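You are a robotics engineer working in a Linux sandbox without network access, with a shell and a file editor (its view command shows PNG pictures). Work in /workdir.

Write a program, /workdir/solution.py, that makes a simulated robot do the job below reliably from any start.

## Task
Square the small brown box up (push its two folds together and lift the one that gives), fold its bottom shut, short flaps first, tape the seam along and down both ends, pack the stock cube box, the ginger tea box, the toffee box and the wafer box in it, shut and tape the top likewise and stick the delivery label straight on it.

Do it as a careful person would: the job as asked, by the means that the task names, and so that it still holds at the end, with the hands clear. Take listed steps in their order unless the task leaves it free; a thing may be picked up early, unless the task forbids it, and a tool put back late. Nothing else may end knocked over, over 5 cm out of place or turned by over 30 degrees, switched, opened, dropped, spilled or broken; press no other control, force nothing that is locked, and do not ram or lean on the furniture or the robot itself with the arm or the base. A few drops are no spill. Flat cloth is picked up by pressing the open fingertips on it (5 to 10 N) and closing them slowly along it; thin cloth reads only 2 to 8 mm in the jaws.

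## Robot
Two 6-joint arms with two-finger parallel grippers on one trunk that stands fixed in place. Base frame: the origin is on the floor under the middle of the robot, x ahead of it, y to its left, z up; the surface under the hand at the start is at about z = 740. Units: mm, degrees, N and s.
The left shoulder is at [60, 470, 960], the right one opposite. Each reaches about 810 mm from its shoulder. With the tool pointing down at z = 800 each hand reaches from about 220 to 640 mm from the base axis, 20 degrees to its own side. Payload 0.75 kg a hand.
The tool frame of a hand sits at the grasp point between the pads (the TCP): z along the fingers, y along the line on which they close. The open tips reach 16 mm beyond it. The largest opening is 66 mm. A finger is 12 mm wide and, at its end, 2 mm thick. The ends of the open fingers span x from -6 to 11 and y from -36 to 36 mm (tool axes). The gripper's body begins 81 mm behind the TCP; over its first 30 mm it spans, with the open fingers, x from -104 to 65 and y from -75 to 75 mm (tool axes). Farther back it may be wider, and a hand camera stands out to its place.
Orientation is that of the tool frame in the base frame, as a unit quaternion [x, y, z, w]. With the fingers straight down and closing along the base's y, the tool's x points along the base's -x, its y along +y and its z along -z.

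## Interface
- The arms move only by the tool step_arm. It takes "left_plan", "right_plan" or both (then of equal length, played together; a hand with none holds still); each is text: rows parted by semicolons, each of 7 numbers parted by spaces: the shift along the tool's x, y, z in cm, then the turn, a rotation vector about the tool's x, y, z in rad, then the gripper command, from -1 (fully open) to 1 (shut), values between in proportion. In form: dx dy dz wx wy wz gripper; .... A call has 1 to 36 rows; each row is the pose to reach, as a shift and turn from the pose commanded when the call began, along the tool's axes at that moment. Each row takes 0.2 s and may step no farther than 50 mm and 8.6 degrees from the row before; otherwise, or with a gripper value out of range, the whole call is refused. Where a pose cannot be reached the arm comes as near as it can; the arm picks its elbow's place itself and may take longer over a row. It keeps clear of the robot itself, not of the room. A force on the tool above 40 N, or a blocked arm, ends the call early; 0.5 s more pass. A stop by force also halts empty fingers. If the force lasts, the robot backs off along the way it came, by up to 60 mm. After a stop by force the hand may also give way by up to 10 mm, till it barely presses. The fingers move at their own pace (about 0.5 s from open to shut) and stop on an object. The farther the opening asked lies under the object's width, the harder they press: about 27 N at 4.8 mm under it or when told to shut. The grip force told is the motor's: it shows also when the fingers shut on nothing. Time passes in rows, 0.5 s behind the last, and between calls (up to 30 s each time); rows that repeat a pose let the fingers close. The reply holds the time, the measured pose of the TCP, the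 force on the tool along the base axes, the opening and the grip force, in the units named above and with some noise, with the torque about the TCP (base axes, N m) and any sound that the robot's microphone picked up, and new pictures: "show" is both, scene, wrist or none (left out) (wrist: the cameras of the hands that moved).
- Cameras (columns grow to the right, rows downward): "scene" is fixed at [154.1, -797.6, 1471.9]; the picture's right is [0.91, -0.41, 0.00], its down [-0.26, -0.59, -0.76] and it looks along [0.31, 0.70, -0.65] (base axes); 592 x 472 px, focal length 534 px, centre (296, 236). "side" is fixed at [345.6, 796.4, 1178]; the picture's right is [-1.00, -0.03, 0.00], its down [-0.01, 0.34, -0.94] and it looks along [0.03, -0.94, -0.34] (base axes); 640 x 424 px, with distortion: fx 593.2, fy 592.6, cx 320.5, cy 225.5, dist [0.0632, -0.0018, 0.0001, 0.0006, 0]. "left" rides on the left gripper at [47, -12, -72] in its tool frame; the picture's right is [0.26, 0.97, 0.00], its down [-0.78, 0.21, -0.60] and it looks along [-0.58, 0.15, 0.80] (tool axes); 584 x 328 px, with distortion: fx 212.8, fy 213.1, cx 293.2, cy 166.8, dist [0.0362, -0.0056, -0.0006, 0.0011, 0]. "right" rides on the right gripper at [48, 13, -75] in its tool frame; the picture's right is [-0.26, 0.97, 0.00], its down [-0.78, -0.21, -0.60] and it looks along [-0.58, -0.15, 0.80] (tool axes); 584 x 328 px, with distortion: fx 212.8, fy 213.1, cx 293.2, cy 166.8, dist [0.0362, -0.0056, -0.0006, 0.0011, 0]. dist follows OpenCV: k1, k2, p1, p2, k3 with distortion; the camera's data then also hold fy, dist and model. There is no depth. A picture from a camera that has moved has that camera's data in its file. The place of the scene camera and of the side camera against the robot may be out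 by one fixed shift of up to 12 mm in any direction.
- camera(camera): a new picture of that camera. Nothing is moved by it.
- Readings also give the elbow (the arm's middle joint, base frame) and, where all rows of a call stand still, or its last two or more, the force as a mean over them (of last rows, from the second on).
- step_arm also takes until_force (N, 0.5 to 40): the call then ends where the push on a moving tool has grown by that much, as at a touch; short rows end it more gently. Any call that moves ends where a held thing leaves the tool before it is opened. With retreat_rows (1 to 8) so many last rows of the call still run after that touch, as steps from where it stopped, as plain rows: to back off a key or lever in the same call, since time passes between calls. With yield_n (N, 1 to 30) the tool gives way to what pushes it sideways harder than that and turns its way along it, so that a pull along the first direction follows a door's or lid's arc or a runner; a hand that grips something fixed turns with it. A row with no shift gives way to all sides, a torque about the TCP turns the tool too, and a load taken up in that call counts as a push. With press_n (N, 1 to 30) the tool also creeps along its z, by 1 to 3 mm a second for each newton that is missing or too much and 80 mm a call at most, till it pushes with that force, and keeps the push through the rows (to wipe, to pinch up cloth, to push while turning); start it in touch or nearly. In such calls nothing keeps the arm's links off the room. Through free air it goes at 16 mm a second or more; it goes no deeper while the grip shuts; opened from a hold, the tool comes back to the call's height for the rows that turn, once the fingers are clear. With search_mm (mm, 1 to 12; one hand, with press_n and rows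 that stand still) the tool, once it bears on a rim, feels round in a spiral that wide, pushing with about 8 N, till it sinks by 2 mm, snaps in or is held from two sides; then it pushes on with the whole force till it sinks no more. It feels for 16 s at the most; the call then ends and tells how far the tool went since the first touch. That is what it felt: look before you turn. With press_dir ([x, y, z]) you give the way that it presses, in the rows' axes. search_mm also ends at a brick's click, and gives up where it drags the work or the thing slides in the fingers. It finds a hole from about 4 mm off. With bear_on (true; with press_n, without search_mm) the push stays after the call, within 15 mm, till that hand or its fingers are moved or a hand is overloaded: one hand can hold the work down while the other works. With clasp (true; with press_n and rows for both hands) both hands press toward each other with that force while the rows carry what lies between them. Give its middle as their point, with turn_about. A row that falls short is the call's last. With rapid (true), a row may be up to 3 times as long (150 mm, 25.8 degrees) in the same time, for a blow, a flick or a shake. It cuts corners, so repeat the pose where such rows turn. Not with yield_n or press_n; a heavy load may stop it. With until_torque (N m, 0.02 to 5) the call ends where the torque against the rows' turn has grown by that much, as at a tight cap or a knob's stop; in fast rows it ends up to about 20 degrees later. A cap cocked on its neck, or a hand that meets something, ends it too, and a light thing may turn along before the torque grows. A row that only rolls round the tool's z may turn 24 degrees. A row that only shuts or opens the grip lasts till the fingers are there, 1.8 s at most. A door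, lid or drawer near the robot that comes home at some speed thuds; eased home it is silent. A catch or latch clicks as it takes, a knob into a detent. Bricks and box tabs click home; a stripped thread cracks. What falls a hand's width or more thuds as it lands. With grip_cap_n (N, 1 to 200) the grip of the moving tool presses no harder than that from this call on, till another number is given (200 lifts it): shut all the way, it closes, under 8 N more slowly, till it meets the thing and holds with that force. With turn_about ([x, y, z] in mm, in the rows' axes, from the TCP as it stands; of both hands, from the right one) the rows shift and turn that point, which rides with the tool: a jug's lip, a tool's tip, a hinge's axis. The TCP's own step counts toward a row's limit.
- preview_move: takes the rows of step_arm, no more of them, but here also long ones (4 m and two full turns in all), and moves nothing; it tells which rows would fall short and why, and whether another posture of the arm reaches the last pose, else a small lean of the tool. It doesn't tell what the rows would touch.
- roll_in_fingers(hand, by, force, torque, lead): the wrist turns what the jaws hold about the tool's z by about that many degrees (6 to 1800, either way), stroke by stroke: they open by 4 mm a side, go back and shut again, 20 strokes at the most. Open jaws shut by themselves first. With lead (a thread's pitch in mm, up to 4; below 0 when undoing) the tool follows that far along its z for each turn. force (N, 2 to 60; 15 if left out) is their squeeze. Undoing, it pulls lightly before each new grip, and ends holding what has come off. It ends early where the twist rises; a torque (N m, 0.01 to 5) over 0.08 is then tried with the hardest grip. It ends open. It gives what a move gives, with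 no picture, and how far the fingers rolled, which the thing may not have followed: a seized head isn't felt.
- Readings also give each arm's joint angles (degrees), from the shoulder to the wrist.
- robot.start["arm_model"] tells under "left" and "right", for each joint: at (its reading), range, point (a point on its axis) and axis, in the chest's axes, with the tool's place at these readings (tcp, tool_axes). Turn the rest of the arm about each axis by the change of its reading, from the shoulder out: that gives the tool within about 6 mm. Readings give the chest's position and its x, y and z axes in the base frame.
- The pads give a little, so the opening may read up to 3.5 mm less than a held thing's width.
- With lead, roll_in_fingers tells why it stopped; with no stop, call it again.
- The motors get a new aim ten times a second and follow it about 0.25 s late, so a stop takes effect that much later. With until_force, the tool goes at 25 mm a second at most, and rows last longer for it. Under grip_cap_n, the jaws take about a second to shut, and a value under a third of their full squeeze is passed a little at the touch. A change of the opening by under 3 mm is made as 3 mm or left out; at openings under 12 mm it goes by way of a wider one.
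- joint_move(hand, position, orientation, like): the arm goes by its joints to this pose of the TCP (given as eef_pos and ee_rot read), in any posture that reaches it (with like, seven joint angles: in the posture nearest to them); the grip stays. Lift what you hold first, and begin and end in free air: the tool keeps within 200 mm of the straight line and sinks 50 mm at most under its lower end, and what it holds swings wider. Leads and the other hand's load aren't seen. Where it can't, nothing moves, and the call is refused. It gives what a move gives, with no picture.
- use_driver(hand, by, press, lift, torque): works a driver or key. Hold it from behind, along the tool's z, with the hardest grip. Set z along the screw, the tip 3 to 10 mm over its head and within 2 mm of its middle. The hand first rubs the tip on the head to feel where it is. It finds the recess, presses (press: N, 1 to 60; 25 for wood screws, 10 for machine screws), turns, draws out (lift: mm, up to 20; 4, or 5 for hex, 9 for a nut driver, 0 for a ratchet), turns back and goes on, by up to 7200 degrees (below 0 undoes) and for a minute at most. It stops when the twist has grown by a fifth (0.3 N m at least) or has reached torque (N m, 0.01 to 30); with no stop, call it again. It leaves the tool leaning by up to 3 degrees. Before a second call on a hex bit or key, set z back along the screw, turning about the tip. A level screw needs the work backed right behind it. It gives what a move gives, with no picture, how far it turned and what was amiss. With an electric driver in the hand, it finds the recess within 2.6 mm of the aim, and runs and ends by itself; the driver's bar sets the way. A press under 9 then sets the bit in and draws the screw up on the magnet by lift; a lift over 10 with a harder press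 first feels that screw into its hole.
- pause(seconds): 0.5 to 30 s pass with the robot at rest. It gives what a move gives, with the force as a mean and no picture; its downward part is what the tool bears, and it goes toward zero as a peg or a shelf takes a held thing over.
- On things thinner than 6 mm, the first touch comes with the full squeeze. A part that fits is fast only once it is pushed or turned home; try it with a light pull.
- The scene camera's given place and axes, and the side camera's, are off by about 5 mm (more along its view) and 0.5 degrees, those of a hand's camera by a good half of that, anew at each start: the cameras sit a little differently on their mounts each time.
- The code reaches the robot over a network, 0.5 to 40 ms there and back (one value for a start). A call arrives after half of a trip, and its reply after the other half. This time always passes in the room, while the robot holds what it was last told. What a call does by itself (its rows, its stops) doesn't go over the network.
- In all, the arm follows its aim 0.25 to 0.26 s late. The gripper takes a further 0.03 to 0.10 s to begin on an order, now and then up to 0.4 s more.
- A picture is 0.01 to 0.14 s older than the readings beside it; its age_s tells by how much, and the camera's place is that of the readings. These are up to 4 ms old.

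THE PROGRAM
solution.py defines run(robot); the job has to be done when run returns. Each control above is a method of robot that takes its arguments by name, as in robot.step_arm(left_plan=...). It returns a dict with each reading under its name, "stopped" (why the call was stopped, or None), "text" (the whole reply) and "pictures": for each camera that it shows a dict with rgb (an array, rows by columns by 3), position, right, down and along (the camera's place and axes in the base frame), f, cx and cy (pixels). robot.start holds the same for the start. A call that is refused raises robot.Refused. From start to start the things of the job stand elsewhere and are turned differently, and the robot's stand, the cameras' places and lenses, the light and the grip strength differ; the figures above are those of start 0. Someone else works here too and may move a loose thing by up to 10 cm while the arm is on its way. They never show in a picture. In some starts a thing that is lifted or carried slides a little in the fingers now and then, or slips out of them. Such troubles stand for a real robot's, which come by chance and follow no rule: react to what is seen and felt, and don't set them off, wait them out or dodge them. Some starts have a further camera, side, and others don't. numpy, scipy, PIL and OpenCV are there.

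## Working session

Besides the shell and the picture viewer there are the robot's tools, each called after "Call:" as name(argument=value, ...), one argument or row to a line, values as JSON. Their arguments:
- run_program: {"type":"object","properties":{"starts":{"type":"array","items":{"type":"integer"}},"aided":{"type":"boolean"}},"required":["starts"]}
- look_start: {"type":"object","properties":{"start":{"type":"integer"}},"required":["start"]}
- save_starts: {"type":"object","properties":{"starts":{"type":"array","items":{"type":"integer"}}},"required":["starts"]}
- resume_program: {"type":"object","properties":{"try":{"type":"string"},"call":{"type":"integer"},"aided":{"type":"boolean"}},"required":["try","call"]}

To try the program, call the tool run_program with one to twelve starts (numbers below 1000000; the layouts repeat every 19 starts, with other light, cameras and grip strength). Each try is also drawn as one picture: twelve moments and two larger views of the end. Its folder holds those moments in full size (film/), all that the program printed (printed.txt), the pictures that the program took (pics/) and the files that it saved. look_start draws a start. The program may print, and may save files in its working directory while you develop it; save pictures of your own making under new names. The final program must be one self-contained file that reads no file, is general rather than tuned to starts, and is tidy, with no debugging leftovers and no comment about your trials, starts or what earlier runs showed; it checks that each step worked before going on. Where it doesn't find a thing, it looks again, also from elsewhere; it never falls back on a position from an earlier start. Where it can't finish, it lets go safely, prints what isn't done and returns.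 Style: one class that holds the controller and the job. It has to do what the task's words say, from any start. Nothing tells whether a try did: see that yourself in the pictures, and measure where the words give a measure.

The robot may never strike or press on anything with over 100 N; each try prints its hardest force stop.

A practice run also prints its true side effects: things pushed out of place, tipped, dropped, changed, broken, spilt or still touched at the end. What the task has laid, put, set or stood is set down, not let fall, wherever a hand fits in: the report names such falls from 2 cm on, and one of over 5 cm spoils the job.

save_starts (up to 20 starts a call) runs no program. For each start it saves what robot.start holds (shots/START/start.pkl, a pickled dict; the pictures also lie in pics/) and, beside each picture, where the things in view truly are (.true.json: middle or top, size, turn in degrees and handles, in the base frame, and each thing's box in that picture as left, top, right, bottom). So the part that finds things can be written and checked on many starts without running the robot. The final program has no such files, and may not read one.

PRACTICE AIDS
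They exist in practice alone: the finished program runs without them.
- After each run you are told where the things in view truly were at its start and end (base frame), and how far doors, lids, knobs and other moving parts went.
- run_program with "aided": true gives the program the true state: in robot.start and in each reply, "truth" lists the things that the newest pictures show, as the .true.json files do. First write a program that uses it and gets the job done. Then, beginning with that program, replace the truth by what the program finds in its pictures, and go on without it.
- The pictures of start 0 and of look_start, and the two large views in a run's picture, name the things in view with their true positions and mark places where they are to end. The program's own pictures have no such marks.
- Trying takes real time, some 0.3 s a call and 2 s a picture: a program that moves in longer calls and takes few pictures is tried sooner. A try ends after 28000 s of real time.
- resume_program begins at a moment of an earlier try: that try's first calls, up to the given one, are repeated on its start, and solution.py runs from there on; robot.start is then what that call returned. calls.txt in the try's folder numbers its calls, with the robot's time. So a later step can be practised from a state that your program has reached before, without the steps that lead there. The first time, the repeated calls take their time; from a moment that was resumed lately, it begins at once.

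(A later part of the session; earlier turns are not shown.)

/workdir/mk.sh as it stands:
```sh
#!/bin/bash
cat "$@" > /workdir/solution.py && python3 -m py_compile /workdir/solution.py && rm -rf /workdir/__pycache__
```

```bash
cd /workdir && sed -n 400,790p src/g_job.py
```

```text
        self.move({'right': hold[2:]}, mm=6, deg=3)
        self.move({'right': shifted(hold[3], -np.clip(2 + 1.5 * self.pressing('right', -UP), 2, 11) * UP)}, mm=3)
        self.move({'left': fold[1]}, mm=15)
        self.move({'left': fold[2:6]}, mm=7)
        self.move({'right': [shifted(hold[3], 30 * UP), back(shifted(hold[3], 30 * UP), 100)]})
        self.move({'left': fold[6]}, mm=7)
        jammed = self.pressing('left', -UP) > 24
        self.move({'left': fold[11 if jammed else 7:]}, mm=7 if jammed else 10)
        self.move({'left': shifted(fold[-1], [-30, 190, 30])})
        if jammed:
            self.note_flaps({NEAR: 50, FAR: 50} if self.setbacks % 2 else {})
            raise RuntimeError('the long flap has jammed on a short one')
        self.note_flaps({NEAR: 85, FAR: 85, LEFT: 43})
        self.see('right', self.stance)

    def shut(self):
        """Folds the upper flaps, and leaves the left hand holding them down."""
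        if self.known[self.stance][[4 + NEAR, 4 + FAR]].mean() < 76 or self.known[self.stance][4 + LEFT] < 20:
            self.fold_in()
        self.line_up(40)
        self.fold(RIGHT)
        self.note_flaps({RIGHT: 90})
        self.busy = {'right'}
        hold, _ = self.closing(self.box())
        self.opening['left'] = OPEN
        self.reach('left', hold, ('box',))
        self.move({'left': hold[1:]}, mm=7)
        self.move({'right': shifted(self.aim('right'), self.box()[:3, :3] @ [0, -60, 100])})
        self.busy = {'left'}
        self.note_flaps(dict.fromkeys(range(4), 90))
        level = 33 < self.pressing('left', -UP) < 48
        if not level or all(self.see('right', self.stance, otherwise={RIGHT: a})[4 + RIGHT] < 70 for a in (45, 90)):
            raise RuntimeError('the long flaps are not down')

    def see_gun(self, again=False):
        """Finds how the gun sits in the jaws: roughly by its colours, then by its edges. It seldom slides again."""
        def gun(s):
            return shifted(about([2, 0, 4], UP, s[4]) @ about([2, 0, 4], EY, s[0]), s[1:4]) @ inv(gun_grip(11))

        def misfit(s, width):
            pixels = project(view, self.mount['right'], apply(gun(s), GUN_EDGES))
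            misses = map_coordinates(to_edge, pixels.T[::-1], order=1, cval=1.3 * width)
            slid = again * min((((s - self.seat) / [.8, 1, 2, 1, 9]) ** 2).sum(), 30)
            return slid + ((s / [20, 3, 2, 3, 1.5]) ** 2).sum() - np.exp(-(misses / width) ** 2).sum()
        view = self.picture('right')
        slopes = [cv2.Sobel(1000 * view['logs'], -1, *axis).astype(np.int16) for axis in ((1, 0), (0, 1))]
        to_edge = cv2.distanceTransform(255 - cv2.Canny(*slopes, 110, 260, L2gradient=True), cv2.DIST_L2, 0)
        rough = self.search([view], lambda s: gun_model(self.at('right') @ gun(s)),
                            [np.r_[a, 2, 0, 0, 1] for a in range(-42, 31, 6)], [3, 3, 2, 0, 0])
        fits = [rough + [a, x + a / 2, y, z + a, 0]
                for a in range(-8, 9, 2) for x, y, z in itertools.product((-2, 0, 2), repeat=3)]
        for width, count in ((5, 14), (3, 8), (1.7, 4)):
            fits = sorted(fits, key=partial(misfit, width=width))[:count] + [self.seat]
            fits = [minimize(misfit, s, width, options=dict(eps=.03, maxiter=25)).x for s in fits]
        found = min(fits, key=partial(misfit, width=1.7))
        self.seat = found if misfit(found, 1.7) < -.3 * len(GUN_EDGES) else rough
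        self.grip = inv(gun(self.seat * [1, 1, 1, 1, 0]))

    def find_gun(self):
        """Finds the gun, and brings it to its place if it has fallen or lies where it cannot be taken for taping."""
        def merit(x):
            return self.choose('right', partial(gun_picking, x, 15), GUN_LIFTS, ('tape gun', 'table'), 44)[1]
        x = self.see('right', 'tape gun')
        if self.gun_home is None or 'tape gun' not in self.dropped and np.abs(x - self.gun_home).max() > 35:
            shifts = [(11 + abs(ahead) / 20 + abs(turn) / 3, x + [ahead, 0, turn, 0])
                      for ahead in (0, 30, -30) for turn in (0, 9, 16, 22, -12)]
            (self.gun_home,), _ = self.best([(0, x)] + shifts, merit)
        for _ in range(6):
            x = self.known['tape gun']
            away = wrap(self.gun_home - x, np.array([9999, 9999, 360, 9]))
            if np.abs(away / [2, 2, 1, .1]).max() < (8 if merit(x) > 0 else 3):
                break
            self.dropped['tape gun'] = 'right'
            if not self.fetch_gun(x, away):
                self.rake_gun(x)
        if self.known['tape gun'][3] > .5:
            raise RuntimeError('the tape gun does not lie on its side')
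        self.dropped.pop('tape gun', None)

    def fetch_gun(self, x, away):
        """Draws the gun to its place, or lifts it there if it must be turned round or over; tells whether it could."""
        def way(script, *option):
            return script(self.known['tape gun'], *option)
        drawing = [(along / 10 + abs(slant) / 6 - turn / 60, x + away, along, slant, turn) for turn in (180, 0)
                   for along, slant in ((0, 0), (0, 24), (40, -15), (90, -25), (90, 0), (100, 32))]
        hanging = [(abs(along - 70) / 5 + abs(slant) / 5 + abs(around) / 90, AT_HAND, along, slant, turn, around)
                   for along in (70, 90, 45) for slant in (0, 20, -20)
                   for turn in (0, 180) for around in (0, 360, -360)]
        free = x[3] < .5 and abs(away[2]) < 115 and self.gun_room(x, away) > -5
        means = (free, gun_drawing, drawing, 100), (x[3] < 1.5, gun_hanging, hanging, 15)
        for suits, script, options, force in means:
            if suits and self.choose('right', partial(way, script), options, ('tape gun', 'table'), 44)[1] > -12:
                self.draw('right', 'tape gun', partial(way, script), options, 22, 44, force)
                return True
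        return False

    def gun_room(self, x, step):
        """The gun's least distance from the box while it is drawn from x by a step."""
        return min(gap(solid, self.solids['box'])
                   for share in (.3, .6, 1) for solid in gun_solids(x + share * step)[2:])

    def rake_gun(self, x):
        """Drags the gun by its roll to where it can be gripped. If it stands on edge, this tips it over."""
        top = apply(gun_pose(x), ROLL) + 25 * UP
        if x[3] > 1.5:
            across = gun_pose(x)[:3, 2]
            self.drag('tape gun', top + 29 * UP - 14 * across, -85 * across, range(-180, 180, 30), 10)
        else:
            def merit(pull):
                return max(self.rate('right', dragging(top + 22 * unit(pull), pull, turn), ('tape gun', 'table'), 0)[0]
                           for turn in range(-180, 180, 30)) + min(self.gun_room(x, np.r_[pull, 0]), 0)
            pulls = [rot(UP, toward) @ EX * 110 for toward in range(0, 360, 30)]
            (pull,), _ = self.best([(math.dist(x[:2] + pull[:2], AT_HAND[:2]) / 8, pull) for pull in pulls], merit)
            self.drag('tape gun', top + 22 * unit(pull), pull, range(-180, 180, 30), 11)
        self.see('right', 'tape gun')

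    def take_gun(self):
        """Brings the gun to the far end of the box, and tells whether it sits well enough in the hand to tape with."""
        course = partial(self.course, self.stance, self.known[self.stance])
        self.find_gun()
        costs = {slant: 38 - slant - course(gun_grip(slant))[1] for slant in (15, 11, 7)}
        options = [(costs[slant] + cost, slant, *lift) for slant in costs for cost, *lift in GUN_LIFTS]
        self.take('right', 'tape gun', lambda *o: gun_picking(self.known['tape gun'], *o), options, 22, 44, 100)
        G = gun_pose(self.known['tape gun'])
        self.grip = inv(G) @ self.aim('right') @ pose((inv(self.aim('right')) @ self.at('right'))[:3, 3] * [1, 0, 1])
        self.held['right'], self.load['right'] = gun_load(self.grip)
        self.move({'right': self.holding['right'][1][3:]}, mm=8, deg=3)
        self.reach('right', course(self.grip)[0], ('box',))
        self.see_gun()
        return any(path[0, 4] * self.wanted['right'][4] > 0 and self.ease(path) > 3
                   for path in self.ways('right', course(self.grip)[0]))

    def roll(self, steps, mm=6, pried=0):
        """Takes the gun through some steps, and gives what was heard: tape rips as it is laid, and snaps when cut."""
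        grip, self.heard = about(self.grip[:3, 3], UP, pried) @ self.grip, ''
        self.move({'right': [taping(self.box(), *step) @ grip for step in steps]}, mm=mm, deg=3)
        return self.heard

    def pried(self, width):
        """The degrees by which the gun has given way, from how far it pries the jaws open beyond this width."""
        return np.clip(4.7 * (self.reading['right_width'] - width), 0, 18)

    def roll_on(self, steps, width):
        """Rolls along an end of the box, again and harder till the tape takes, and gives where the roller met it."""
        before, (x, *first), (_, *last) = steps
        end = np.sign(x)
        for harder in (0, 3, 6):
            taken = 'rip' in self.roll([before, (x - end * harder, *first)], 4, -end * self.pried(width))
            pried = -end * self.pried(width)
            gun = self.at('right') @ inv(self.grip) @ about(self.grip[:3, 3], UP, -pried)
            wall, _, z = apply(inv(self.box()) @ gun, ROLLER)
            aim = wall - end * (11 + harder)
            if 'rip' in self.roll([(aim, z + 5, *first[1:]), (aim, *last)], 4, pried) and taken or harder == 6:
                return wall
            self.roll([(before[0] + 5 * end, *last), (before[0] + 5 * end, *first)], 8, pried)

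    def land(self, steps, width):
        """Sets the roller on the seam and rolls it on, again and farther in if it catches behind the flaps' ends."""
        *down, last = steps
        for farther in (0, 12, 24):
            self.roll([*[(x - farther, *rest) for x, *rest in down], last])
            if self.pried(width) < 6:
                return
        raise RuntimeError('the roller has caught on the box')

    def cut(self, steps, width):
        """Tips the blade onto the tape, deeper each time until it snaps, and tells whether it did."""
        return any('snap' in self.roll([(x + deeper, *rest) for x, *rest in steps], 6, self.pried(width))
                   for deeper in (0, 4, 8))

    def tape(self):
        """Runs the gun up the far end, along the seam and down the near end, and cuts the tape there."""
        for _ in range(2):
            if self.take_gun():
                break
            self.put_back('right')
        else:
            raise RuntimeError('the tape gun keeps slipping')
        steps, width = taping_steps(self.stance, self.grip), self.reading['right_width']
        self.roll(steps['come'], mm=10)
        farther = .7 * np.clip(self.roll_on(steps['up'], width) - 126, -10, 5)
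        self.note(self.stance, np.r_[apply(self.box(), farther * EX)[:2], self.known[self.stance][2:]])
        self.roll(steps['over'])
        self.see_gun(again=True)
        steps = taping_steps(self.stance, self.grip)
        self.land(steps['start'], width)
        aside, _ = self.choose('left', partial(holding_aside, self.aim('left'), self.box()),
                               [(turn / 2, turn) for turn in range(0, 33, 8)], ('box',))
        self.move({'left': aside[1:]}, mm=10)
        self.roll(steps['along'])
        self.roll(steps['round'])
        self.see_gun(again=True)
        self.roll_on(steps['down'], width)
        cut = self.cut(steps['cut'], width)
        self.roll(steps['off'], mm=10)
        self.move({'left': [aside[2], back(aside[2], 100)]})
        self.busy.clear()
        self.put_back('right')
        if not cut:
            raise RuntimeError('the tape was not cut')

    def taped(self, end, looks=3):
        """Whether there is tape down the far (1) or near end (-1), or along the seam (0). Glare may spoil one look."""
        B = self.box()
        if end:
            points = np.linspace([113.5 * end, 0, 43], [113.5 * end, 0, 21], 6)
            slant, headings = (30, 55), heading(-end * B[:3, 0]) + np.array([-35, 35])
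        else:
            points, slant, headings = np.linspace([-95, 0, TOP], [95, 0, TOP], 20), (10, 45), (0, 360)
        places = self.viewpoints('right', apply(B, points.mean(0)), (180, 280), slant, ('box',), headings, 22, 1000)
        if not len(places):
            raise RuntimeError('the tape is not to be seen')
        self.opening['right'], seen, found, tried = OPEN, False, False, []
        for _ in range(looks):
            self.go_to_any('right', [q for q in places if all(np.abs(q - p)[:3].max() > .2 for p in tried)] or places)
            tried.append(self.wanted['right'])
            view = self.picture('right')
            pixels = np.array([project(view, self.camera(view), apply(B, points + y * EY))
                               for y in (-7, 7, -52, 52)]).T[::-1]
            hue = map_coordinates(cv2.blur(view['layers'][0] - view['layers'][1], (3, 3)), pixels, order=1)
            light = np.log(map_coordinates(view['layers'][2], pixels, order=1) + .02)
            visible = map_coordinates(view['colours'] != COLOURS.index('hidden'), pixels, order=0).all(1)
            browner, brighter = (shade[:, :2].min(1) - shade[:, 2:].max(1) for shade in (hue, light))
            seen, found = seen | visible, found | visible & ((browner > .12) | (brighter > .1))
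            if found.sum() > .8 * max(seen.sum(), len(points) / 2):
                return True
        return False

    def seal(self):
        """Shuts and tapes the upper end of the box, unless that is found done."""
        folded = self.known[self.stance][4 + RIGHT] > 30
        self.see('right', self.stance, otherwise={LEFT: 50, RIGHT: 50} if folded else None)
        if folded:
            if all(map(self.taped, (1, 0, -1))):
                return
            self.note_flaps({LEFT: 50, RIGHT: 50})
        self.shut()
        self.tape()
        if not all(map(self.taped, (1, 0, -1))):
            raise RuntimeError('the tape has gaps')

    # -------------------------------------------------------------- the label

    def labelling(self):
        """The left hand's ways to peel the label off and lay it on the box, its pinch on it, and their merit."""
        def ways(turn, side):
            feeder, pinch = lying(self.known['feeder'], FEEDER_HEIGHT), label_grip(turn, side, 90)
            return peeling(feeder, label_grip(turn, side, 72)), laying(self.box() @ LABEL_PLACE, pinch), pinch

        def merit(*option):
            return least(self.rate('left', way, (touched,), 26)[0]
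                         for way, touched in zip(ways(*option), ('feeder', 'box')))
        options = [(abs(turn + 15) / 5, turn, side) for turn in (0, -15, -25, -35, -45) for side in (1, -1)]
        option, found = self.best(options, merit)
        return *ways(*option), found

    def peel(self):
        """Takes the label from its feeder; the box makes way if it has to."""
        self.see('right' if 'left' in self.dazzled else 'left', 'feeder')
        if self.labelling()[3] < GOOD:
            self.see('right', 'upright')
            self.slide(self.filling)
        way, _, pinch, _ = self.labelling()
        self.opening['left'] = 26
        self.reach('left', way, ('feeder',))
        self.settle('left')
        self.move({'left': way[1]}, mm=6)
        self.jaws('left', 0)
        self.move({'left': way[2:]}, mm=6)
        self.pinch = pinch

    def label_error(self):
        """The label's pose as seen from the place where it should lie."""
        self.note('label', [*self.laid[:2, 3], heading(self.laid[:, 0]), 12])
        return inv(self.laid) @ lying(self.see('right', 'label'), self.laid[2, 3])

    def lay_label(self):
        """Lays the label on the box without letting go of it. As it may stick, it is not lifted again."""
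        self.busy = {'left'}
        self.see('right', 'upright')
        place = self.box() @ LABEL_PLACE
        lay, self.held['left'] = laying(place, self.pinch), np.array([[0, 0, 65, 50.]])
        self.reach('left', lay, ('box',))
        self.held['left'] = np.zeros((0, 4))
        if not self.unmoved('right', 'upright'):
            raise RuntimeError('the box has been moved')
        self.move({'left': lay[1:3]}, mm=6, deg=3)
        self.laid = place

    def fix_label(self):
        """Slides the label straight, presses its far end on and lets go of it."""
        for askew in (2, 3)[self.setbacks // 2:]:
            error = self.label_error()
            if np.less(apart(error, pose()), (12, askew)).all():
                break
            self.pinch = inv(between(pose(), error, min(1, 10 / apart(error, pose())[1]))) @ self.pinch
            self.move({'left': laying(self.laid, self.pinch)[2]}, mm=4, deg=1.5)
        lay = laying(self.laid, self.pinch)
        self.dab([38])
        self.opening['left'], self.pinch = 14, None
        self.move({'left': [lay[3], lay[3]]})
        self.move({'left': lay[4]}, mm=4)
        self.move({'left': lay[5]})
        self.busy.clear()
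        self.move({'right': shifted(self.aim('right'), 35 * UP)})

    def label(self):
        """Peels, lays, straightens and presses on the label, from wherever a setback has left that."""
        if self.laid is None:
            if self.pinch is None:
                self.peel()
            self.lay_label()
        if self.pinch is not None:
            self.fix_label()
        self.dab([14, -14, -42])
        self.move({'right': shifted(self.aim('right'), 60 * UP)})
        if np.greater(apart(self.label_error(), pose()), (30, 6)).any():
            raise RuntimeError('the label lies askew')

    def dab(self, spots):
        """Presses the label on at some spots along it, and stays on the last."""
        way, _ = self.choose('right', partial(dabbing, self.laid, spots), [(0, 1), (0, -1)], ('box',), 36)
        self.opening['right'] = 36
        self.reach('right', way, ('box',))
        self.move({'right': way[1:]}, mm=6)

    # -------------------------------------------------------------- the whole job

    def let_go(self):
        """Draws the hands back from what they touch and sets down what they hold. One with the laid label stays."""
        self.busy = set() if self.pinch is None or self.laid is None else {'left'}
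        hands = [hand for hand in SIDE if hand not in self.busy]
        for hand in hands:
            width = self.reading[hand + '_width']
            if self.lost(hand):
                name = self.unload(hand)
                self.dropped[name] = hand
                self.note(name, np.r_[self.at(hand)[:2, 3], self.known[name][2:]])
                self.jaws(hand, OPEN, grip_cap_n=200)
            elif hand not in self.holding and width > self.opening[hand] + 1.5:
                self.jaws(hand, min(width + 25, OPEN), grip_cap_n=200)
            ways = [shifted(back(self.at(hand), far), up * UP) for far, up in ((50, 40), (0, 60), (50, 0))]
            ways = [T for T in ways if self.follow(hand, self.wanted[hand], [T], [6]) is not None]
            if ways and self.clearance(hand, self.wanted[hand])[0] < 20:
                self.move({hand: ways[0]}, mm=10)
        for hand in list(self.holding):
            self.put_back(hand)
        for hand in hands:
            self.park(hand)

    def steps(self):
        return [('find the things', self.survey),
                ('square the box', self.square),
                ('stand it up', self.stand_up),
                ('shut and tape its bottom', self.seal),
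                ('turn it over', self.turn_over),
                *[('pack %d of the goods' % count, partial(self.pack, count)) for count in (1, 2, 3, 4)],
                ('shut and tape the top', self.seal),
                ('stick the label on', self.label),
                ('clear the hands', self.let_go)]

    def attempt(self, what, step):
        """Runs a step, and tells whether it worked."""
        try:
            step()
            return True
        except Exception as trouble:
            print('Could not %s: %s.' % (what, trouble))
            return False

    def recover(self):
        """Clears the hands and looks for what has fallen. That may fall again, so each look begins with empty hands."""
        for _ in range(4):
            if self.attempt('let go', self.let_go) and self.attempt('find what has fallen', self.find_fallen):
                return
        self.attempt('let go', self.let_go)

    def work(self):
        """Does the steps in their order. After a setback it recovers and tries that step again."""
        steps = self.steps()
        for k, (what, step) in enumerate(steps):
            for self.setbacks in range(5):
                if self.attempt(what, step):
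                    break
                self.recover()
            else:
                self.opening['left'], self.pinch = OPEN, None
                self.attempt('let go', self.let_go)
                print('Not done: %s.' % ', '.join(what for what, _ in steps[k:]))
                return
        print('The box is packed, taped and labelled.')
```

```bash
cd /workdir && cat lg; cat exp/j2.py; cat exp/k1.py; cat mk2.sh; ls exp tools dev; ls runs | tail -15
```

```text
#!/bin/bash
# lg run from to [regex to drop]
awk -v a=$2 -v b=$3 '{n=($1=="fit"||$1==">"||$1=="TROUBLE")?$2:($1!~/^[0-9]+$/)?m:$1; m=n; if(n+0>=a&&n+0<=b)print}' /workdir/runs/$1/log.txt | grep -Ev "${4:-travel.*\| *$}" | sed -E 's/ t=[0-9]+//; s/\/move//; s/^([0-9]+ |fit [0-9]+ )([a-z_]+\/)*([a-z_]+\/[a-z_]+:)/\1\3/; s/ w66.0| w65.9| w66.1| w0.0| w0.1//g; s/ \| *$//; s/ \|//g; s/-0([] ])/0\1/g; s/; the commanded.*//; s/a move ended early: //'
def run(robot):
    Dev(robot).work()
def run(robot):
    Dev(robot, resume=('097_start234', 'T200'), last=3).work()
#!/bin/bash
cd /workdir; ./mk.sh src/[a-y]_*.py dev/dev.py "$@"
dev:
base0.py
base1.py
dev.py
dev_old.py
lib0.py

exp:
c1.py
e1.py
e10.py
e11.py
e12.py
e13.py
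e14.py
e15.py
e16.py
e17.py
e18.py
e19.py
e2.py
e20.py
e21.py
e22.py
e23.py
e24.py
e25.py
e26.py
e27.py
e28.py
e29.py
e3.py
e30.py
e31.py
e4.py
e40.py
e41.py
e42.py
e43.py
e44.py
e45.py
e5.py
e6.py
e7.py
e8.py
e9.py
j1.py
j2.py
k1.py
k2.py
k3.py
k4.py
r1.py
r2.py
t1.py
t2.py
t3.py

tools:
anch.py
astdiff.py
bench.py
cls.py
crop.py
dragmap.py
drops.py
dry.py
dry2.py
dry3.py
dry4.py
dry5.py
dry6.py
ed.py
expo.py
expo2.py
fitarm.py
fitarm2.py
fitkp.py
flapsee.py
flatview.py
flex.py
flex2.py
foldl.py
foldr.py
folds.py
full.py
gdrops.py
gfetch.py
grip.py
gseat.py
gsee.py
gunfit.py
gunfit2.py
gunfit3.py
gunfit4.py
gunfit5.py
gunmap.py
gunmap2.py
gunmap3.py
gunv.py
gunview.py
holds.py
lab.py
lab2.py
labelstat.py
lay.py
layouts.pkl
layouts.py
ld.py
mont.py
names.py
off.py
ov.py
paths.py
pk.py
plot.py
pnp.py
q2max.py
rollq.py
sag.py
sag2.py
sag3.py
sawerr.py
seatlog.py
show.py
skew.py
st.py
startstat.py
sub.py
surv.py
t_cal.py
t_kin.py
t_rep.py
tapesheet.py
wallstat.py
why.py
wrap.py
100_start243
100_start244
100_start245
100_start246
101_start241
101_start243
101_start245
102_start247
102_start248
102_start249
102_start250
102_start251
102_start252
102_start253
102_start255
```

```bash
cd /workdir && cat src/b_things.py src/b_see.py
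```

```text
# ------------------------------------------------------------------ the things
# A thing is known by a vector x that begins with its place on the table and its heading.
# Its model is a dict from looks (see evidence) to convex shapes, each given by its corners.

CARD = 'card tape/yellow green red blue'
GOODS = {'stock cube box': ('yellow', (75, 48, 30)), 'ginger tea box': ('green', (80, 52, 40)),
         'toffee box': ('red', (78, 50, 32)), 'wafer box': ('blue', (80, 54, 38))}
GOODS_LOAD = np.array([0, 0, 0, .8])
FACES = ([0, 1, 2], [0, 2, 1], [1, 2, 0])
FEEDER_HEIGHT = 815.3
AT_HAND = np.array([410, -500, 10, 0.])
ROLL, ROLLER = np.array([36, 10, 0.]), np.array([141, -49, 0.])


def flat_model(x):
    """The flat carton about its middle: x from its left fold to its right one, y toward its top flaps."""
    sheets = [(-184, 7, -35, 12, 124), (-33, 12.5, 183, 12.5, 128), (-184, 1, 34, 1, 128), (36, 1, 184, 4, 124)]
    shapes = [apply(lying(x), [(u, s * half, z) for u, z in ((left, low), (right, high)) for s in (1, -1)])
              for left, low, right, high, half in sheets]
    return {CARD: shapes + [corners(block(lying(x), [-183, -123, 4], [183, 123, 7]))]}


def flat_solids(x):
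    return [block(lying(x), [-185, -128, 0], [185, 128, 13])]


def upright_model(x):
    """The upright box with its floor."""
    return {CARD: [corners(solid) for solid in (*box_solids('upright', x), footprint(x, -4))]}


def goods_solids(name, x):
    """One of the goods; x[3] tells on which face it lies."""
    half = np.array(GOODS[name][1])[FACES[round(x[3])]] / 2
    return [(lying(x, TABLE + half[2]), half)]


def goods_look(name):
    others = [colour for colour, _ in GOODS.values() if colour != GOODS[name][0]]
    return GOODS[name][0] + '/white ' + ' '.join(others)


def gun_pose(x):
    """The frame of the tape gun: x from its handle to its roller, z along its roll's axis. x[3] tells how it rests."""
    over, tipped, height = ((0, 0, 29), (180, 0, 27), (90, 6, 46), (-90, -21, 49))[round(x[3])]
    return lying(x, TABLE + height) @ pose(R=rot(EX, over) @ rot(UP, tipped))


def gun_arc(radius, z, angles=range(0, 360, 15)):
    return [ROLL + (radius * cos(a), radius * sin(a), z) for a in angles]


def gun_model(G, flipped=False):
    """Roll, core and handle, as far as the plate leaves them in sight."""
    edge, face = (22.2, -24) if flipped else (-99, 25)
    handle = [(x, -18 + s * y, t * z) for x in (-152.5, -23) for y, z in ((11, 11), (7, 16))
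              for s in (1, -1) for t in (1, -1)]
    roll, core = (np.maximum(arc, [-99, edge, -99])
                  for arc in (gun_arc(54.3, -24) + gun_arc(54.3, 24), gun_arc(37.5, face)))
    return {'tape red/card white': [apply(G, roll)], 'red/white': [apply(G, core), apply(G, handle)]}


# The edges of roll, core, plate and neck that show to the camera of a hand that holds the gun.
GUN_EDGES = np.vstack([gun_arc(54.3, 24, range(110, 260, 3)), gun_arc(37.9, 24, range(110, 260, 3)),
                       gun_arc(54.3, -24, range(182, 226, 2)), np.linspace([-30, -35.8, -25.6], [8, -35.8, -25.6], 16),
                       np.linspace([-38, 22.2, -25.6], [-24, 22.2, -25.6], 8),
                       np.linspace([-23.3, -28, -25.6], [-23.3, -8, -25.6], 16)])


def gun_load(grip):
    """Balls that cover the gun, and where its weight acts, in the frame of a tool that holds it."""
    balls = np.array([(35, 11, 0, 58), (95, -25, 0, 36), (135, -42, 0, 32), (-70, -18, 0, 22), (-105, -18, 0, 22),
                      (-138, -18, 0, 22)], float)
    return np.column_stack([apply(inv(grip), balls[:, :3]), balls[:, 3]]), np.r_[inv(grip)[:3, 3], 4.5]


def gun_solids(x):
    G = gun_pose(x)
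    roll = [block(G @ pose(ROLL, rot(UP, a)), [-50, -27, -29], [50, 27, 29]) for a in (0, 60, 120)]
    return roll + [block(G, [-154, -30, -29], [-20, -6, 16]), block(G, [80, -62, -29], [154, 10, 27])]


def label_model(x):
    """The label on the box; x[3] tells how far its pinched end is bent up."""
    L, ends = lying(x, BOX_HEIGHT['upright'] + TOP + 1), ((57, 0), (x[3] / 6 - 57, x[3]))
    return {'white grey/': [apply(L, [(u, y, z) for u, z in (end, (-16, 0)) for y in (-38, 38)]) for end in ends]}


def feeder_solids(x):
    """The feeder, and the label on it."""
    L = lying(x, FEEDER_HEIGHT)
    return [block(L, [-33, -60, -75], [85, 60, -1]), block(L, [-57, -38, 0], [57, 38, 0])]


def feeder_model(x):
    feeder, label = map(corners, feeder_solids(x))
    return {'white/': [label], 'dark/white grey': [feeder]}


def leaflet_solids(x, depth=150):
    return [block(lying(x) @ pose(R=rot(EY, 25)), [0, -212, 0], [depth, 212, 300])]


def thing(solids, look, height, distance, slant, model=None, extras=(), rests=0):
    """How to see a thing: at what height to aim, from how far and how slanted.

    extras tells how far its numbers after the third may be off, and rests in how many ways it can lie.
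    """
    return dict(solids=solids, look=look, height=height, distance=distance, slant=slant,
                spread=[40, 40, 20, *extras], rests=rests,
                model=model or (lambda x: {look: [corners(solid) for solid in solids(x)]}))


THINGS = {
    'flat': thing(flat_solids, CARD, 750, (330, 450), (0, 35), flat_model),
    'tube': thing(partial(box_solids, 'tube'), CARD, 820, (340, 480), (25, 55), extras=[20, 2, 2, 2, 2]),
    'inverted': thing(partial(box_solids, 'inverted'), CARD, 870, (380, 480), (45, 65), extras=[4, 3, 3, 3, 3]),
    'upright': thing(partial(box_solids, 'upright'), CARD, 820, (340, 460), (40, 60), upright_model, [1, 3, 3, 3, 3]),
    'tape gun': thing(gun_solids, 'tape/', 780, (200, 290), (0, 30),
                      lambda x: gun_model(gun_pose(x), round(x[3]) == 1), [.01], 4),
    'feeder': thing(feeder_solids, 'white/', FEEDER_HEIGHT, (180, 280), (0, 40),
                    lambda x: {'white/': [corners(feeder_solids(x)[1])]}),
    'label': thing(lambda x: [], 'white grey/', 846, (190, 290), (0, 45), label_model, [10]),
    'leaflet': thing(leaflet_solids, 'white/', 800, (400, 500), (20, 60),
                     lambda x: {'white/card tape grey': [corners(leaflet_solids(x, 0)[0])]}),
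    **{name: thing(partial(goods_solids, name), goods_look(name), 765, (190, 290), (0, 30), None, [.01], 3)
       for name in GOODS}}
STANCES = ('flat', 'tube', 'inverted', 'upright')

# ------------------------------------------------------------------ pictures

# Colours as log(R / G) and log(B / G). Dark and white are greys, told apart by their brightness.
COLOURS = ['table', 'grey', 'card', 'tape', 'yellow', 'green', 'red', 'blue', 'dark', 'white', 'hidden']
SWATCHES = np.array([(0, -.15, .08), (1, 0, -.04), (1, .02, -.12), (2, .18, -.32), (2, .26, -.45), (3, .38, -.8),
                     (3, .38, -.6), (4, .17, -1), (4, .1, -.62), (5, -.45, -.6), (5, -.25, -.32), (6, .9, -.2),
                     (6, .45, -.1), (7, -.38, .38)], np.float32)


def chroma(rgb, blur=.8):
    logs = np.log(cv2.GaussianBlur(rgb, (0, 0), blur) + 12)
    return logs[..., ::2] - logs[..., 1:2]


def colour_cast(rgb):
    """A camera's cast, told by the card in one of its pictures."""
    away = chroma(rgb).reshape(-1, 2) - SWATCHES[3, 1:]
    return .7 * np.median(np.vstack([away[np.linalg.norm(away, axis=1) < .14], np.zeros((300, 2), np.float32)]), 0)


def classify(rgb, cast, dazzled):
    """The colour of each pixel, as its place in COLOURS. To a dazzled camera, card and table are nearly white."""
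    hues = chroma(rgb) - cast
    distances = ((hues[:, :, None] - SWATCHES[:, 1:]) ** 2).sum(-1)
    colours = SWATCHES[distances.argmin(-1), 0].astype(np.uint8)
    light = cv2.GaussianBlur(rgb[..., 1], (0, 0), .8)
    table = np.median(np.append(light[(colours == 0) & (light > 70)], [130] * 500))
    colours[(colours < 2) & (light < .5 * table)] = COLOURS.index('dark')
    neutral = np.abs(hues - SWATCHES[1, 1:]).sum(-1) < .18
    colours[(colours < 2) & neutral & (light > min(1.3 * table, 220))] = COLOURS.index('white')
    if dazzled:
        pale = np.isin(colours, [COLOURS.index('grey'), COLOURS.index('white')]) & (light > 205)
        colours[pale] = np.where(hues[pale] @ [1, -1] > .08, COLOURS.index('card'), COLOURS.index('table'))
    return colours


def evidence(view, look):
    """For each pixel 1, 0 or -1: it has a colour named in look before the slash, after it, or another."""
    if look not in view:
        own, doubtful = (np.isin(view['colours'], [COLOURS.index(name) for name in names.split()])
                         for names in (look + ' hidden').split('/'))
        size = 11 if look.startswith('white') else 5
        own = cv2.morphologyEx(own.astype(np.uint8), cv2.MORPH_CLOSE, np.ones((size, size)))
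        if look != CARD:
            cv2.fillPoly(own, cv2.findContours(own, cv2.RETR_EXTERNAL, cv2.CHAIN_APPROX_SIMPLE)[0], 1)
        view[look] = np.where(own, 1, doubtful - 1).astype(np.float32)
    return view[look]


def project(view, camera, points):
    seen = (points - camera[:3, 3]) @ camera[:3, :3]
    return seen[:, :2] / np.maximum(seen[:, 2:], 15) * view['focus'] + view['centre']


def rays(view, pixels):
    """Directions of pixels in the camera's frame."""
    return unit(np.concatenate([(pixels - view['centre']) / view['focus'], np.ones_like(pixels[..., :1])], -1))


def outline(view, pixels, groups):
    """The mask that convex shapes cover, and the corners round each. A group lists a shape's rows of pixels."""
    mask = np.zeros(view['colours'].shape, np.uint8)
    hulls = [group[cv2.convexHull(pixels[group].astype(np.float32), returnPoints=False)[:, 0]] for group in groups]
    for hull in hulls:
        cv2.fillConvexPoly(mask, np.rint(pixels[hull] * 8).astype(np.int32), 1, shift=3)
    return mask, hulls


def edges(view, look, pixels, groups, width):
    """Seeks the picture's edges across a model's outline.

    Gives A and b such that A @ pixels.ravel() - b are the distances to them, and the number of places sought.
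    """
    mask, hulls = outline(view, pixels, groups)
    first, second = np.concatenate(hulls), np.concatenate([np.roll(hull, -1) for hull in hulls])
    counts = (np.linalg.norm(pixels[second] - pixels[first], axis=1) / 5).astype(int)
    share = np.concatenate([(np.arange(n) + .75) / (n + .5) for n in counts])[:, None]
    first, second = np.repeat(first, counts), np.repeat(second, counts)
    points = pixels[first] * (1 - share) + pixels[second] * share
    normals = unit(pixels[second] - pixels[first]) @ [[0, -1], [1, 0]]

    def across(image, steps, order=0):
        return map_coordinates(image, (points[:, None] + steps[..., None] * normals[:, None]).T[::-1], order=order).T

    steps = np.arange(-width - 4., width + 5)
    profile = across(evidence(view, look), steps)
    sought = ~across(mask, np.array([2., 4.])).any(1) & (np.abs(profile[:, width + 2:width + 7]).min(1) > 0)
    step = np.lib.stride_tricks.sliding_window_view(profile, 8, 1) @ [1, 1, 1, 1, -1, -1, -1, -1]
    worth = np.where(step >= 6, np.cumsum(profile, 1)[:, 3:-4] - .5 * np.abs(steps[3:-4]), -999)
    found = steps[3:-4][worth.argmax(1)] + .5
    shades = np.stack([across(layer, found[:, None] + np.arange(-4., 5), 1) for layer in view['layers']], -1)
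    slope = np.maximum((np.diff(shades, axis=1) * (shades[:, -2:-1] - shades[:, 1:2])).sum(-1), 1e-3) ** 3
    found += slope @ np.arange(-3.5, 4) / slope.sum(1)
    good = ~across(mask, np.array([2., 4.])).any(1) & (step.max(1, initial=0) >= 6)
    A = np.zeros((len(points), *pixels.shape))
    A[np.arange(len(A)), first], A[np.arange(len(A)), second] = normals * (1 - share), normals * share
    return A[good].reshape(-1, pixels.size), ((points * normals).sum(1) + found)[good], (sought | good).sum()


def grown(mask, pixels):
    return cv2.dilate(mask.astype(np.uint8), cv2.getStructuringElement(cv2.MORPH_ELLIPSE, (2 * pixels + 1,) * 2)) > 0
```

```bash
cd /workdir && cat dev/dev.py; cat runs/102_start249/printed.txt | tail -30; ./lg 102_start249 485 560 | cut -c1-220
```

```text
import pickle, copy, os, sys, time, json, glob, traceback
np.set_printoptions(precision=1, suppress=True, linewidth=200)
BOX = 'small brown box'; GUN = 'red tape gun'
def fmt(v): return '[' + ' '.join('%.0f' % a for a in np.ravel(v)) + ']'
def pad(b):
    b.__dict__.setdefault('laid', None); b.__dict__.setdefault('dazzled', set())
    if 'tape gun' in b.known: b.known['tape gun'] = np.r_[b.known['tape gun'], 0][:4]
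    if b.gun_home is not None: b.gun_home = np.r_[b.gun_home, 0][:4]
class Dev(Packer):
    """logging, truth and resume; every step stores the state so that resume=(try, k) goes on from step k"""
    def __init__(self, robot, resume=None, last=99, once=False):
        self.n = 0; self.truth = {}; self.k = 0
        Packer.__init__(self, robot) if not resume else None
        if resume:
            self.adrift = set(); self.seat = np.zeros(5); self.setbacks = 0
            self.__dict__.update(pickle.load(open('/workdir/runs/%s/m%s.pkl' % resume, 'rb'))); self.robot = robot
            pad(self)
            if isinstance(self.dropped, set): self.dropped = dict.fromkeys(self.dropped, 'right')
        else:
            for t in robot.start.get('truth') or []: self.truth[t['name']] = dict(t, n=0)
        self.troubled = resume and str(resume[1]).startswith('T')
        self.first, self.last, self.once = self.k, last, once
    def log(self, *a):
        open('log.txt', 'a').write(' '.join(' '.join(map(str, a)).split()) + '\n')
    def steps(self):
        return Packer.steps(self)[self.first:self.last + 1]
    def attempt(self, what, step):
        names = [w for w, _ in Packer.steps(self)]
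        if what in names:
            self.k = names.index(what)
            if not os.path.exists('m%d.pkl' % self.k): self.mark(self.k)
        def logged():
            try: step()
            except Exception as e:
                self.log('TROUBLE', self.n, what, repr(e)[:200], ['%s:%d' % (f.name, f.lineno) for f in traceback.extract_tb(sys.exc_info()[2])][1:]); raise
        ok = Packer.attempt(self, what, logged)
        if not ok:
            self.snap('scene'); self.mark('T%d' % self.n)
            if self.once: raise StopIteration
        return ok
    def work(self):
        if self.troubled: self.recover()
        try: Packer.work(self); self.k += 1; self.mark(self.k)
        except StopIteration: pass
    def where(self):
        f, out = sys._getframe(2), []
        while f and f.f_code.co_name != 'logged':
            if f.f_code.co_name not in ('play', 'call', 'both', '<listcomp>', '_run_module_as_main', '_run_code', '<module>') and f.f_lineno < Dev.__init__.__code__.co_firstlineno: out.append((f.f_code.co_name, f.f_lineno))
            f = f.f_back
        return '/'.join(n for n, _ in out[::-1]) + (':%d' % out[min(1, len(out) - 1)][1] if out else '')
    def call(self, control, **a):
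        self.n += 1
        r = Packer.call(self, control, **a); moved = []
        for t in r.get('truth') or []:
            old = self.truth.get(t['name'], {}); ref = old.get('ref')
            if 'yaw' in t and (t['name'] == BOX or not t['name'].startswith(BOX)):
                now = np.r_[t['centre'], t['yaw'], t['tilt']]
                if ref is not None and np.abs(now - ref).max() > 1.5: moved.append(t['name']); ref = now
                if ref is None: ref = now
            self.truth[t['name']] = dict(t, n=self.n, ref=ref)
        if control == 'step_arm': self.tell(self.where(), [h[0] for h in SIDE if h + '_plan' in a], moved)
        elif control != 'camera': self.tell(self.where(), a.get('hand', 'r')[0], moved)
        else:
            if moved: self.tell('camera', '', moved)
            self.shot = r['pictures'][a['camera']]
            pickle.dump(dict(p=self.shot, cam=a['camera'], q={h: self.joints(h) for h in SIDE}, truth=r.get('truth'), offset=self.offset, base=self.base, mount=self.mount, cast=self.cast, known=self.known, stance=self.stance, where=self.where(), width={h: self.reading[h + '_width'] for h in SIDE}), open('%03d.pk' % self.n, 'wb'))
        for line in r['text'].split('\n'):
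            k = line.split(':')[0]
            if not (k.startswith(('left_', 'right_', 'chest', 'clock', 'taken', 'stops so far')) or 'allow a turn' in k): self.log('  >', self.n, line[:250])
        return r
    def rows(self, hand, path):
        pickle.dump((self.n + 1, hand, np.array(path), self.joints(hand)), open('paths.pkl', 'ab'))
        return Packer.rows(self, hand, path)
    def mark(self, name):
        d = {k: v for k, v in self.__dict__.items() if k not in ('robot', 'shot')}
        d['reading'] = {k: v for k, v in self.reading.items() if k != 'pictures'}
        pickle.dump(d, open('m%s.pkl' % name, 'wb')); self.log('MARK', name, 'call', self.n, 't=%.0f' % self.reading['clock'])
    def snap(self, cam):
        self.call('camera', camera=cam)
    def refine(self, *a, **k):
        r = Packer.refine(self, *a, **k)
        self.log('  fit', self.n, self.where(), np.round(r[0][:8], 1), 'hits', fmt(r[1]), 'of', fmt(r[2]), 'doubt %.1f' % r[3][:3].max())
        return r
    def see(self, hand, name, *a, **k):
        x = Packer.see(self, hand, name, *a, **k); t = self.true_x(name)
        self.log('  SAW', name, fmt(x), '' if t is None else 'error ' + fmt(np.r_[x[:2] - t[:2], wrap(x[2] - t[2], 180)]))
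        return x
    def taped(self, end, *a, **k):
        r = Packer.taped(self, end, *a, **k); self.log('  TAPED', end, r); return r
    def true_x(self, name):
        try:
            if name == 'flat': F = true_flat({n: t for n, t in self.truth.items() if t['n'] >= self.n - 1}); return np.r_[apply(F, [185, 0, 0])[:2], heading(F[:, 0])]
            if name in STANCES:
                T = self.true_box(2); return np.r_[T[:2, 3], self.truth[BOX]['yaw'] + (90 if name == 'tube' else 0)]
            t = self.truth[{'tape gun': GUN, 'feeder': 'delivery label', 'label': 'delivery label'}.get(name, name)]
            return np.r_[t['centre'][:2], t['yaw'] + (90 if name in ('feeder', 'label') else 0)]
        except Exception: return None
    def tell(self, tag, hands='lr', things=()):
        r = self.reading; s = '%d %s t=%.0f' % (self.n, tag, r['clock'])
        for h in SIDE:
            if h[0] in hands: s += ' | %s %s e%s F%s w%.1f' % (h[0].upper(), fmt(self.at(h)[:3, 3]), fmt(self.at(h)[:3, 3] - self.aim(h)[:3, 3]), fmt(r[h + '_contact_force']), r[h + '_width']) + (' g%.0f' % r[h + '_grasp_force'] if 'jaws' in tag else '')
        ang = {''.join(w[0] for w in n.split()[3:]): t['now'] for n, t in sorted(self.truth.items()) if 'now' in t and t['n'] == self.n}
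        old = self.__dict__.setdefault('ang', {}); ang = {k: v for k, v in ang.items() if abs(v - old.get(k, 0)) > 1.5}; old.update(ang)
        s += ' | ' + ' '.join('%s %.0f' % a for a in ang.items() if a[0] not in ('bw', 'rw') or 'lw' not in ang)
        for n in things:
            t = self.truth[n]; s += ' | %s %s y%d t%d' % (n[:5], fmt(t['centre']), t['yaw'], t['tilt'])
            if n == GUN and 'roll' in tag: s = s[:s.rindex('|') + 2] + gunpose(self)
        if 'roll' in tag: s += ' box %s' % (fmt(apply(inv(self.box()), self.true_box()[:3, 3])))
        self.log(s)
    def true_box(self, fresh=1):
        """origin in the middle, X left->right, Y to the top flaps, Z front->back"""
        M = {'front': (0, 0, -76.75), 'back': (0, 0, 76.75), 'left': (-111.75, 0, 0), 'right': (111.75, 0, 0)}; A = []; P = []
        last = max(t['n'] for n, t in self.truth.items() if n.startswith(BOX))
        for n, t in self.truth.items():
            w = n.split()[3:]
            if not n.startswith(BOX) or t['n'] < last - fresh + 1 or w == ['inside']: continue
            if not w: A.append(M['front']); P.append(t['centre'])
            elif w[1] == 'wall': A.append(M[w[0]]); P.append(t['centre'])
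            else: A.append(np.add(M[w[0]], [0, (51 if w[0] in ('front', 'back') else 47) * (1 if w[1] == 'top' else -1), 0])); P.append(t['pivot'])
        A, P = np.array(A, float), np.array(P, float)
        R = Rotation.align_vectors(P - P.mean(0), A - A.mean(0))[0].as_matrix()
        return pose(P.mean(0) - R @ A.mean(0), R)
def gunpose(b):
    t = b.truth[GUN]; c = np.array(t['centre'], float); h = np.array(t['handles'], float).ravel()[:3] - c; Bi = inv(b.box())
    h = Bi[:3, :3] @ h; phi = math.degrees(math.atan2(h[2], -h[0])) + 11; zz = cos(t['tilt']); r = apply(Bi, c) + Rotation.align_vectors([unit(h), [0, -1, zz]], [unit([-88, -18, 0]), UP], weights=[10, 1])[0].apply(ROLLER)
    return 'phi %.0f t%.0f roller %s fk %s' % (phi, t['tilt'], fmt(r), fmt(apply(Bi @ b.at('right') @ inv(b.grip), ROLLER)))
def true_flat(T):
    loc = {'': (110, 0), ' left wall': (75, 0), ' back wall': (260, 0), ' right wall': (295, 0), ' left top flap': (75, 85), ' left bottom flap': (75, -85), ' right top flap': (295, 85), ' right bottom flap': (295, -85), ' front top flap': (110, 88.7), ' front bottom flap': (110, -88.7), ' back top flap': (260, 88.7), ' back bottom flap': (260, -88.7)}
    A = np.array([v for k, v in loc.items() if BOX + k in T]); B = np.array([T[BOX + k]['centre'][:2] for k in loc if BOX + k in T]); assert len(A) > 1
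    a = A - A.mean(0); b = B - B.mean(0); R = rot(UP, math.degrees(math.atan2((a[:, 0] * b[:, 1] - a[:, 1] * b[:, 0]).sum(), (a * b).sum())))
    return pose(np.r_[B.mean(0) - R[:2, :2] @ A.mean(0), 740], R)
Could not shut and tape the top: a move was stopped in row 23 (right hand): the held thing left the tool; the commanded pose is now the measured one.
Could not find what has fallen: the tape gun is not to be seen.
Could not find what has fallen: the tape gun is not to be seen.
Could not find what has fallen: the tape gun is not to be seen.
Could not find what has fallen: the tape gun is not to be seen.
Could not shut and tape the top: the tape gun is not to be seen.
Could not find what has fallen: the tape gun is not to be seen.
Could not find what has fallen: the tape gun is not to be seen.
Could not find what has fallen: the tape gun is not to be seen.
Could not find what has fallen: the tape gun is not to be seen.
The box is packed, taped and labelled.
485 seal/tape:2163 L [416 -64 859] e[7 -9 40] F[-4 4 18]
486 tape/roll:2110 R [324 -79 1036] e[3 0 11] F[2 3 0] w21.9 phi 96 t90 roller [-98 -2 66] fk [-92 6 62] box [0 -7 0]
> 486 heard: rip, rip, rip, rip
487 tape/roll:2110 R [160 4 1007] e[1 -1 0] F[2 -4 -3] w21.9 phi 49 t94 roller [-133 -5 56] fk [-126 1 59] box [0 -7 0]
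488 tape/roll:2110 R [117 74 920] e[0 -1 2] F[2 -5 -2] w21.9 phi 12 t78 roller [-133 -9 58] fk [-129 -1 61] box [0 -7 0]
490 roll_on/roll:2110 R [125 66 909] e[-9 2 1] F[-6 7 -6] w22.4 phi 16 t79 roller [-128 -6 35] fk [-119 0 48] box [0 -7 0]
> 490 heard: rip
491 roll_on/roll:2110 R [134 68 895] e[-8 2 3] F[-4 3 -6] w22.4 phi 20 t77 roller [-127 -6 12] fk [-118 2 24] box [0 -7 0]
> 491 heard: rip
492 seal/tape/cut/<genexpr>/roll:2110 R [195 -6 969] e[-3 2 1] F[-2 6 -6] w22.7 phi 60 t93 roller [-132 -2 1] fk [-113 2 8] box [0 -7 0]
> 492 heard: snap
493 tape/roll:2110 R [168 11 1008] e[1 -1 -4] F[-1 0 -7] w22.7 phi 62 t92 roller [-169 -6 40] fk [-149 -1 45] box [0 -7 0]
494 seal/tape:2170 L [423 24 941] e[0 -1 1] F[5 -3 -2]
495 reach/travel:1098 R [449 -277 1147] e[-1 1 -1] F[3 4 -2] w21.9 red t [443 -288 1101] y80 t92
496 reach/travel:1098 R [496 -418 1108] e[-2 0 0] F[-4 2 -4] w21.9 red t [461 -385 1114] y123 t79
497 reach/travel:1098 R [453 -567 1028] e[56 76 101] F[0 0 0] small [385 -40 792] y-32 t90 stock [333 -48 762] y146 t0 ginge [421 -98 767] y147 t0 toffe [283 -115 763] y-33 t0 wafer [375 -165 766] y-35 t0 red t [485 -169
> 497 heard: thud
> 497 stopped in row 23 (right hand): the held thing left the tool
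TROUBLE 499 shut and tape the top RuntimeError('a move was stopped in row 23 (right hand): the held thing left the tool
MARK T500 call 500
501 let_go/jaws:2313 R [452 -566 1028] e[0 0 0] F[-1 0 -2] g0
fit 506 see/fit:1302 [ 742.3 -526.5 169.3 3. ] hits [0] of [1] doubt 40.0
TROUBLE 508 find what has fallen RuntimeError('the tape gun is not to be seen') ['find_fallen:1928', 'find_gun:2037', 'see:2451', 'see:1306']
MARK T509 call 509
fit 513 see/fit:1302 [ 1157.4 -1246.4 -45.7 0. ] hits [0] of [10] doubt 40.0
TROUBLE 515 find what has fallen RuntimeError('the tape gun is not to be seen') ['find_fallen:1928', 'find_gun:2037', 'see:2451', 'see:1306']
MARK T516 call 516
fit 520 see/fit:1302 [ 192.4 -1106.4 -105.7 0. ] hits [0] of [10] doubt 40.0
fit 522 see/fit:1302 [ 132.4 -606.4 -35.7 0. ] hits [0 0] of [0 0] doubt 40.0
TROUBLE 524 find what has fallen RuntimeError('the tape gun is not to be seen') ['find_fallen:1928', 'find_gun:2037', 'see:2451', 'see:1306']
MARK T525 call 525
fit 529 see/fit:1302 [ 412.4 -926.4 -115.7 0. ] hits [0] of [0] doubt 40.0
fit 531 see/fit:1302 [ 132.4 -486.4 -35.7 0. ] hits [0 0] of [0 0] doubt 40.0
TROUBLE 533 find what has fallen RuntimeError('the tape gun is not to be seen') ['find_fallen:1928', 'find_gun:2037', 'see:2451', 'see:1306']
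MARK T534 call 534
fit 538 see/fit:1302 [ 347.5 -102.2 -31.4 -0.3 89.7 89.4 89.5 91.7] hits [129] of [143] doubt 0.3
SAW upright [348 -102 -31 0 90 89 89 92] error [3 4 1]
TAPED 1 False
546 shut/fold:1938 R [348 -211 933] e[-1 0 3] F[1 1 2]
547 shut/fold:1939 R [382 -156 860] e[1 1 6] F[1 2 3]
549 seal/shut:2001 L [335 -85 855] e[6 -10 38] F[-1 2 20]
550 seal/shut:2002 R [351 -208 955] e[1 0 0] F[4 4 0]
fit 552 seal/shut/<genexpr>/see/fit:1302 [ 348.7 -101.2 -31.7 -0.5 90. 90.6 90.1 90. ] hits [80] of [98] doubt 0.4
SAW upright [349 -101 -32 0 90 91 90 90] error [4 4 0]
fit 554 see/fit:1302 [ 708.3 -479.7 179.3 2. ] hits [0] of [0] doubt 40.0
fit 556 see/fit:1302 [ 736.2 -524. 154.3 3. ] hits [0 0] of [0 0] doubt 40.0
TROUBLE 556 shut and tape the top RuntimeError('the tape gun is not to be seen') ['seal:2212', 'tape:2148', 'take_gun:2094', 'find_gun:2037', 'see:2451', 'see:1306']
MARK T557 call 557
558 let_go:2319 L [329 -46 926] e[-1 0 -1] F[2 -4 -1]
```

```bash
cd /workdir && cat tools/gdrops.py; python3 tools/gdrops.py 2>&1 | tail -40 | cut -c1-220
```

```text
import re,glob,sys
for d in sorted(glob.glob('/workdir/runs/0[5-9]*/log.txt')):
    L=open(d).read().split('\n')
    for i,l in enumerate(L):
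        if l.startswith('TROUBLE') and 'held thing left' in l and ('gun' in l or 'roll' in l or 'tape:' in l):
            before=[x for x in L[max(0,i-6):i] if re.match(r'\d+ \S+ t=',x)]
            g=[re.search(r'red t \[.*?\] y\S+ t\d+',x)[0] for x in L[max(0,i-4):i+25] if re.search(r'red t \[',x)]
            w=[x for x in before if 'anchor' not in x][-1:]
            print(d.split('/')[-2],l.split()[1],[x.split()[1][-40:]+' '+re.search(r'R \[.*?\]',x)[0] for x in w if re.search(r'R \[.*?\]',x)],g[-1:] )
065_start7 166 ['seal/tape/put_back/put/reach/travel:988 R [572 -322 1091]'] ['red t [547 -231 897] y112 t102']
067_start7 135 ['seal/tape/take_gun/move:1685 R [421 -564 852]'] ['red t [415 -447 769] y20 t0']
078_start29 144 ['seal/tape/put_back/put/reach/travel:1006 R [544 -685 1124]'] []
081_start60 138 ['seal/tape/put_back/put/reach/travel:1010 R [450 -529 970]'] ['red t [404 -290 769] y-120 t0']
081_start65 459 ['seal/tape/put_back/put/move:1323 R [412 -602 826]'] ['red t [489 -499 769] y-36 t0']
081_start68 195 ['seal/tape/put_back/put/reach/travel:1010 R [422 -590 925]'] ['red t [447 -252 767] y30 t176']
091_start118 143 ['seal/tape/put_back/put/reach/travel:1064 R [405 -585 890]'] ['red t [416 -492 769] y0 t0']
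091_start118 651 ['seal/tape/put_back/put/reach/travel:1064 R [460 -587 1028]'] ['red t [418 -492 770] y0 t1']
095_start222 240 ['seal/tape/take_gun/move:2084 R [367 -718 825]'] ['red t [603 -541 789] y-66 t90']
095_start222 263 ['fallen/find_gun/fetch_gun/draw/move:1461 R [505 -502 999]'] ['red t [603 -541 789] y-66 t90']
095_start222 339 ['fallen/find_gun/fetch_gun/draw/move:1461 R [502 -502 999]'] ['red t [562 -582 773] y-40 t6']
095_start222 408 ['fallen/find_gun/fetch_gun/draw/move:1461 R [549 -495 1011]'] ['red t [556 -519 767] y-36 t174']
```

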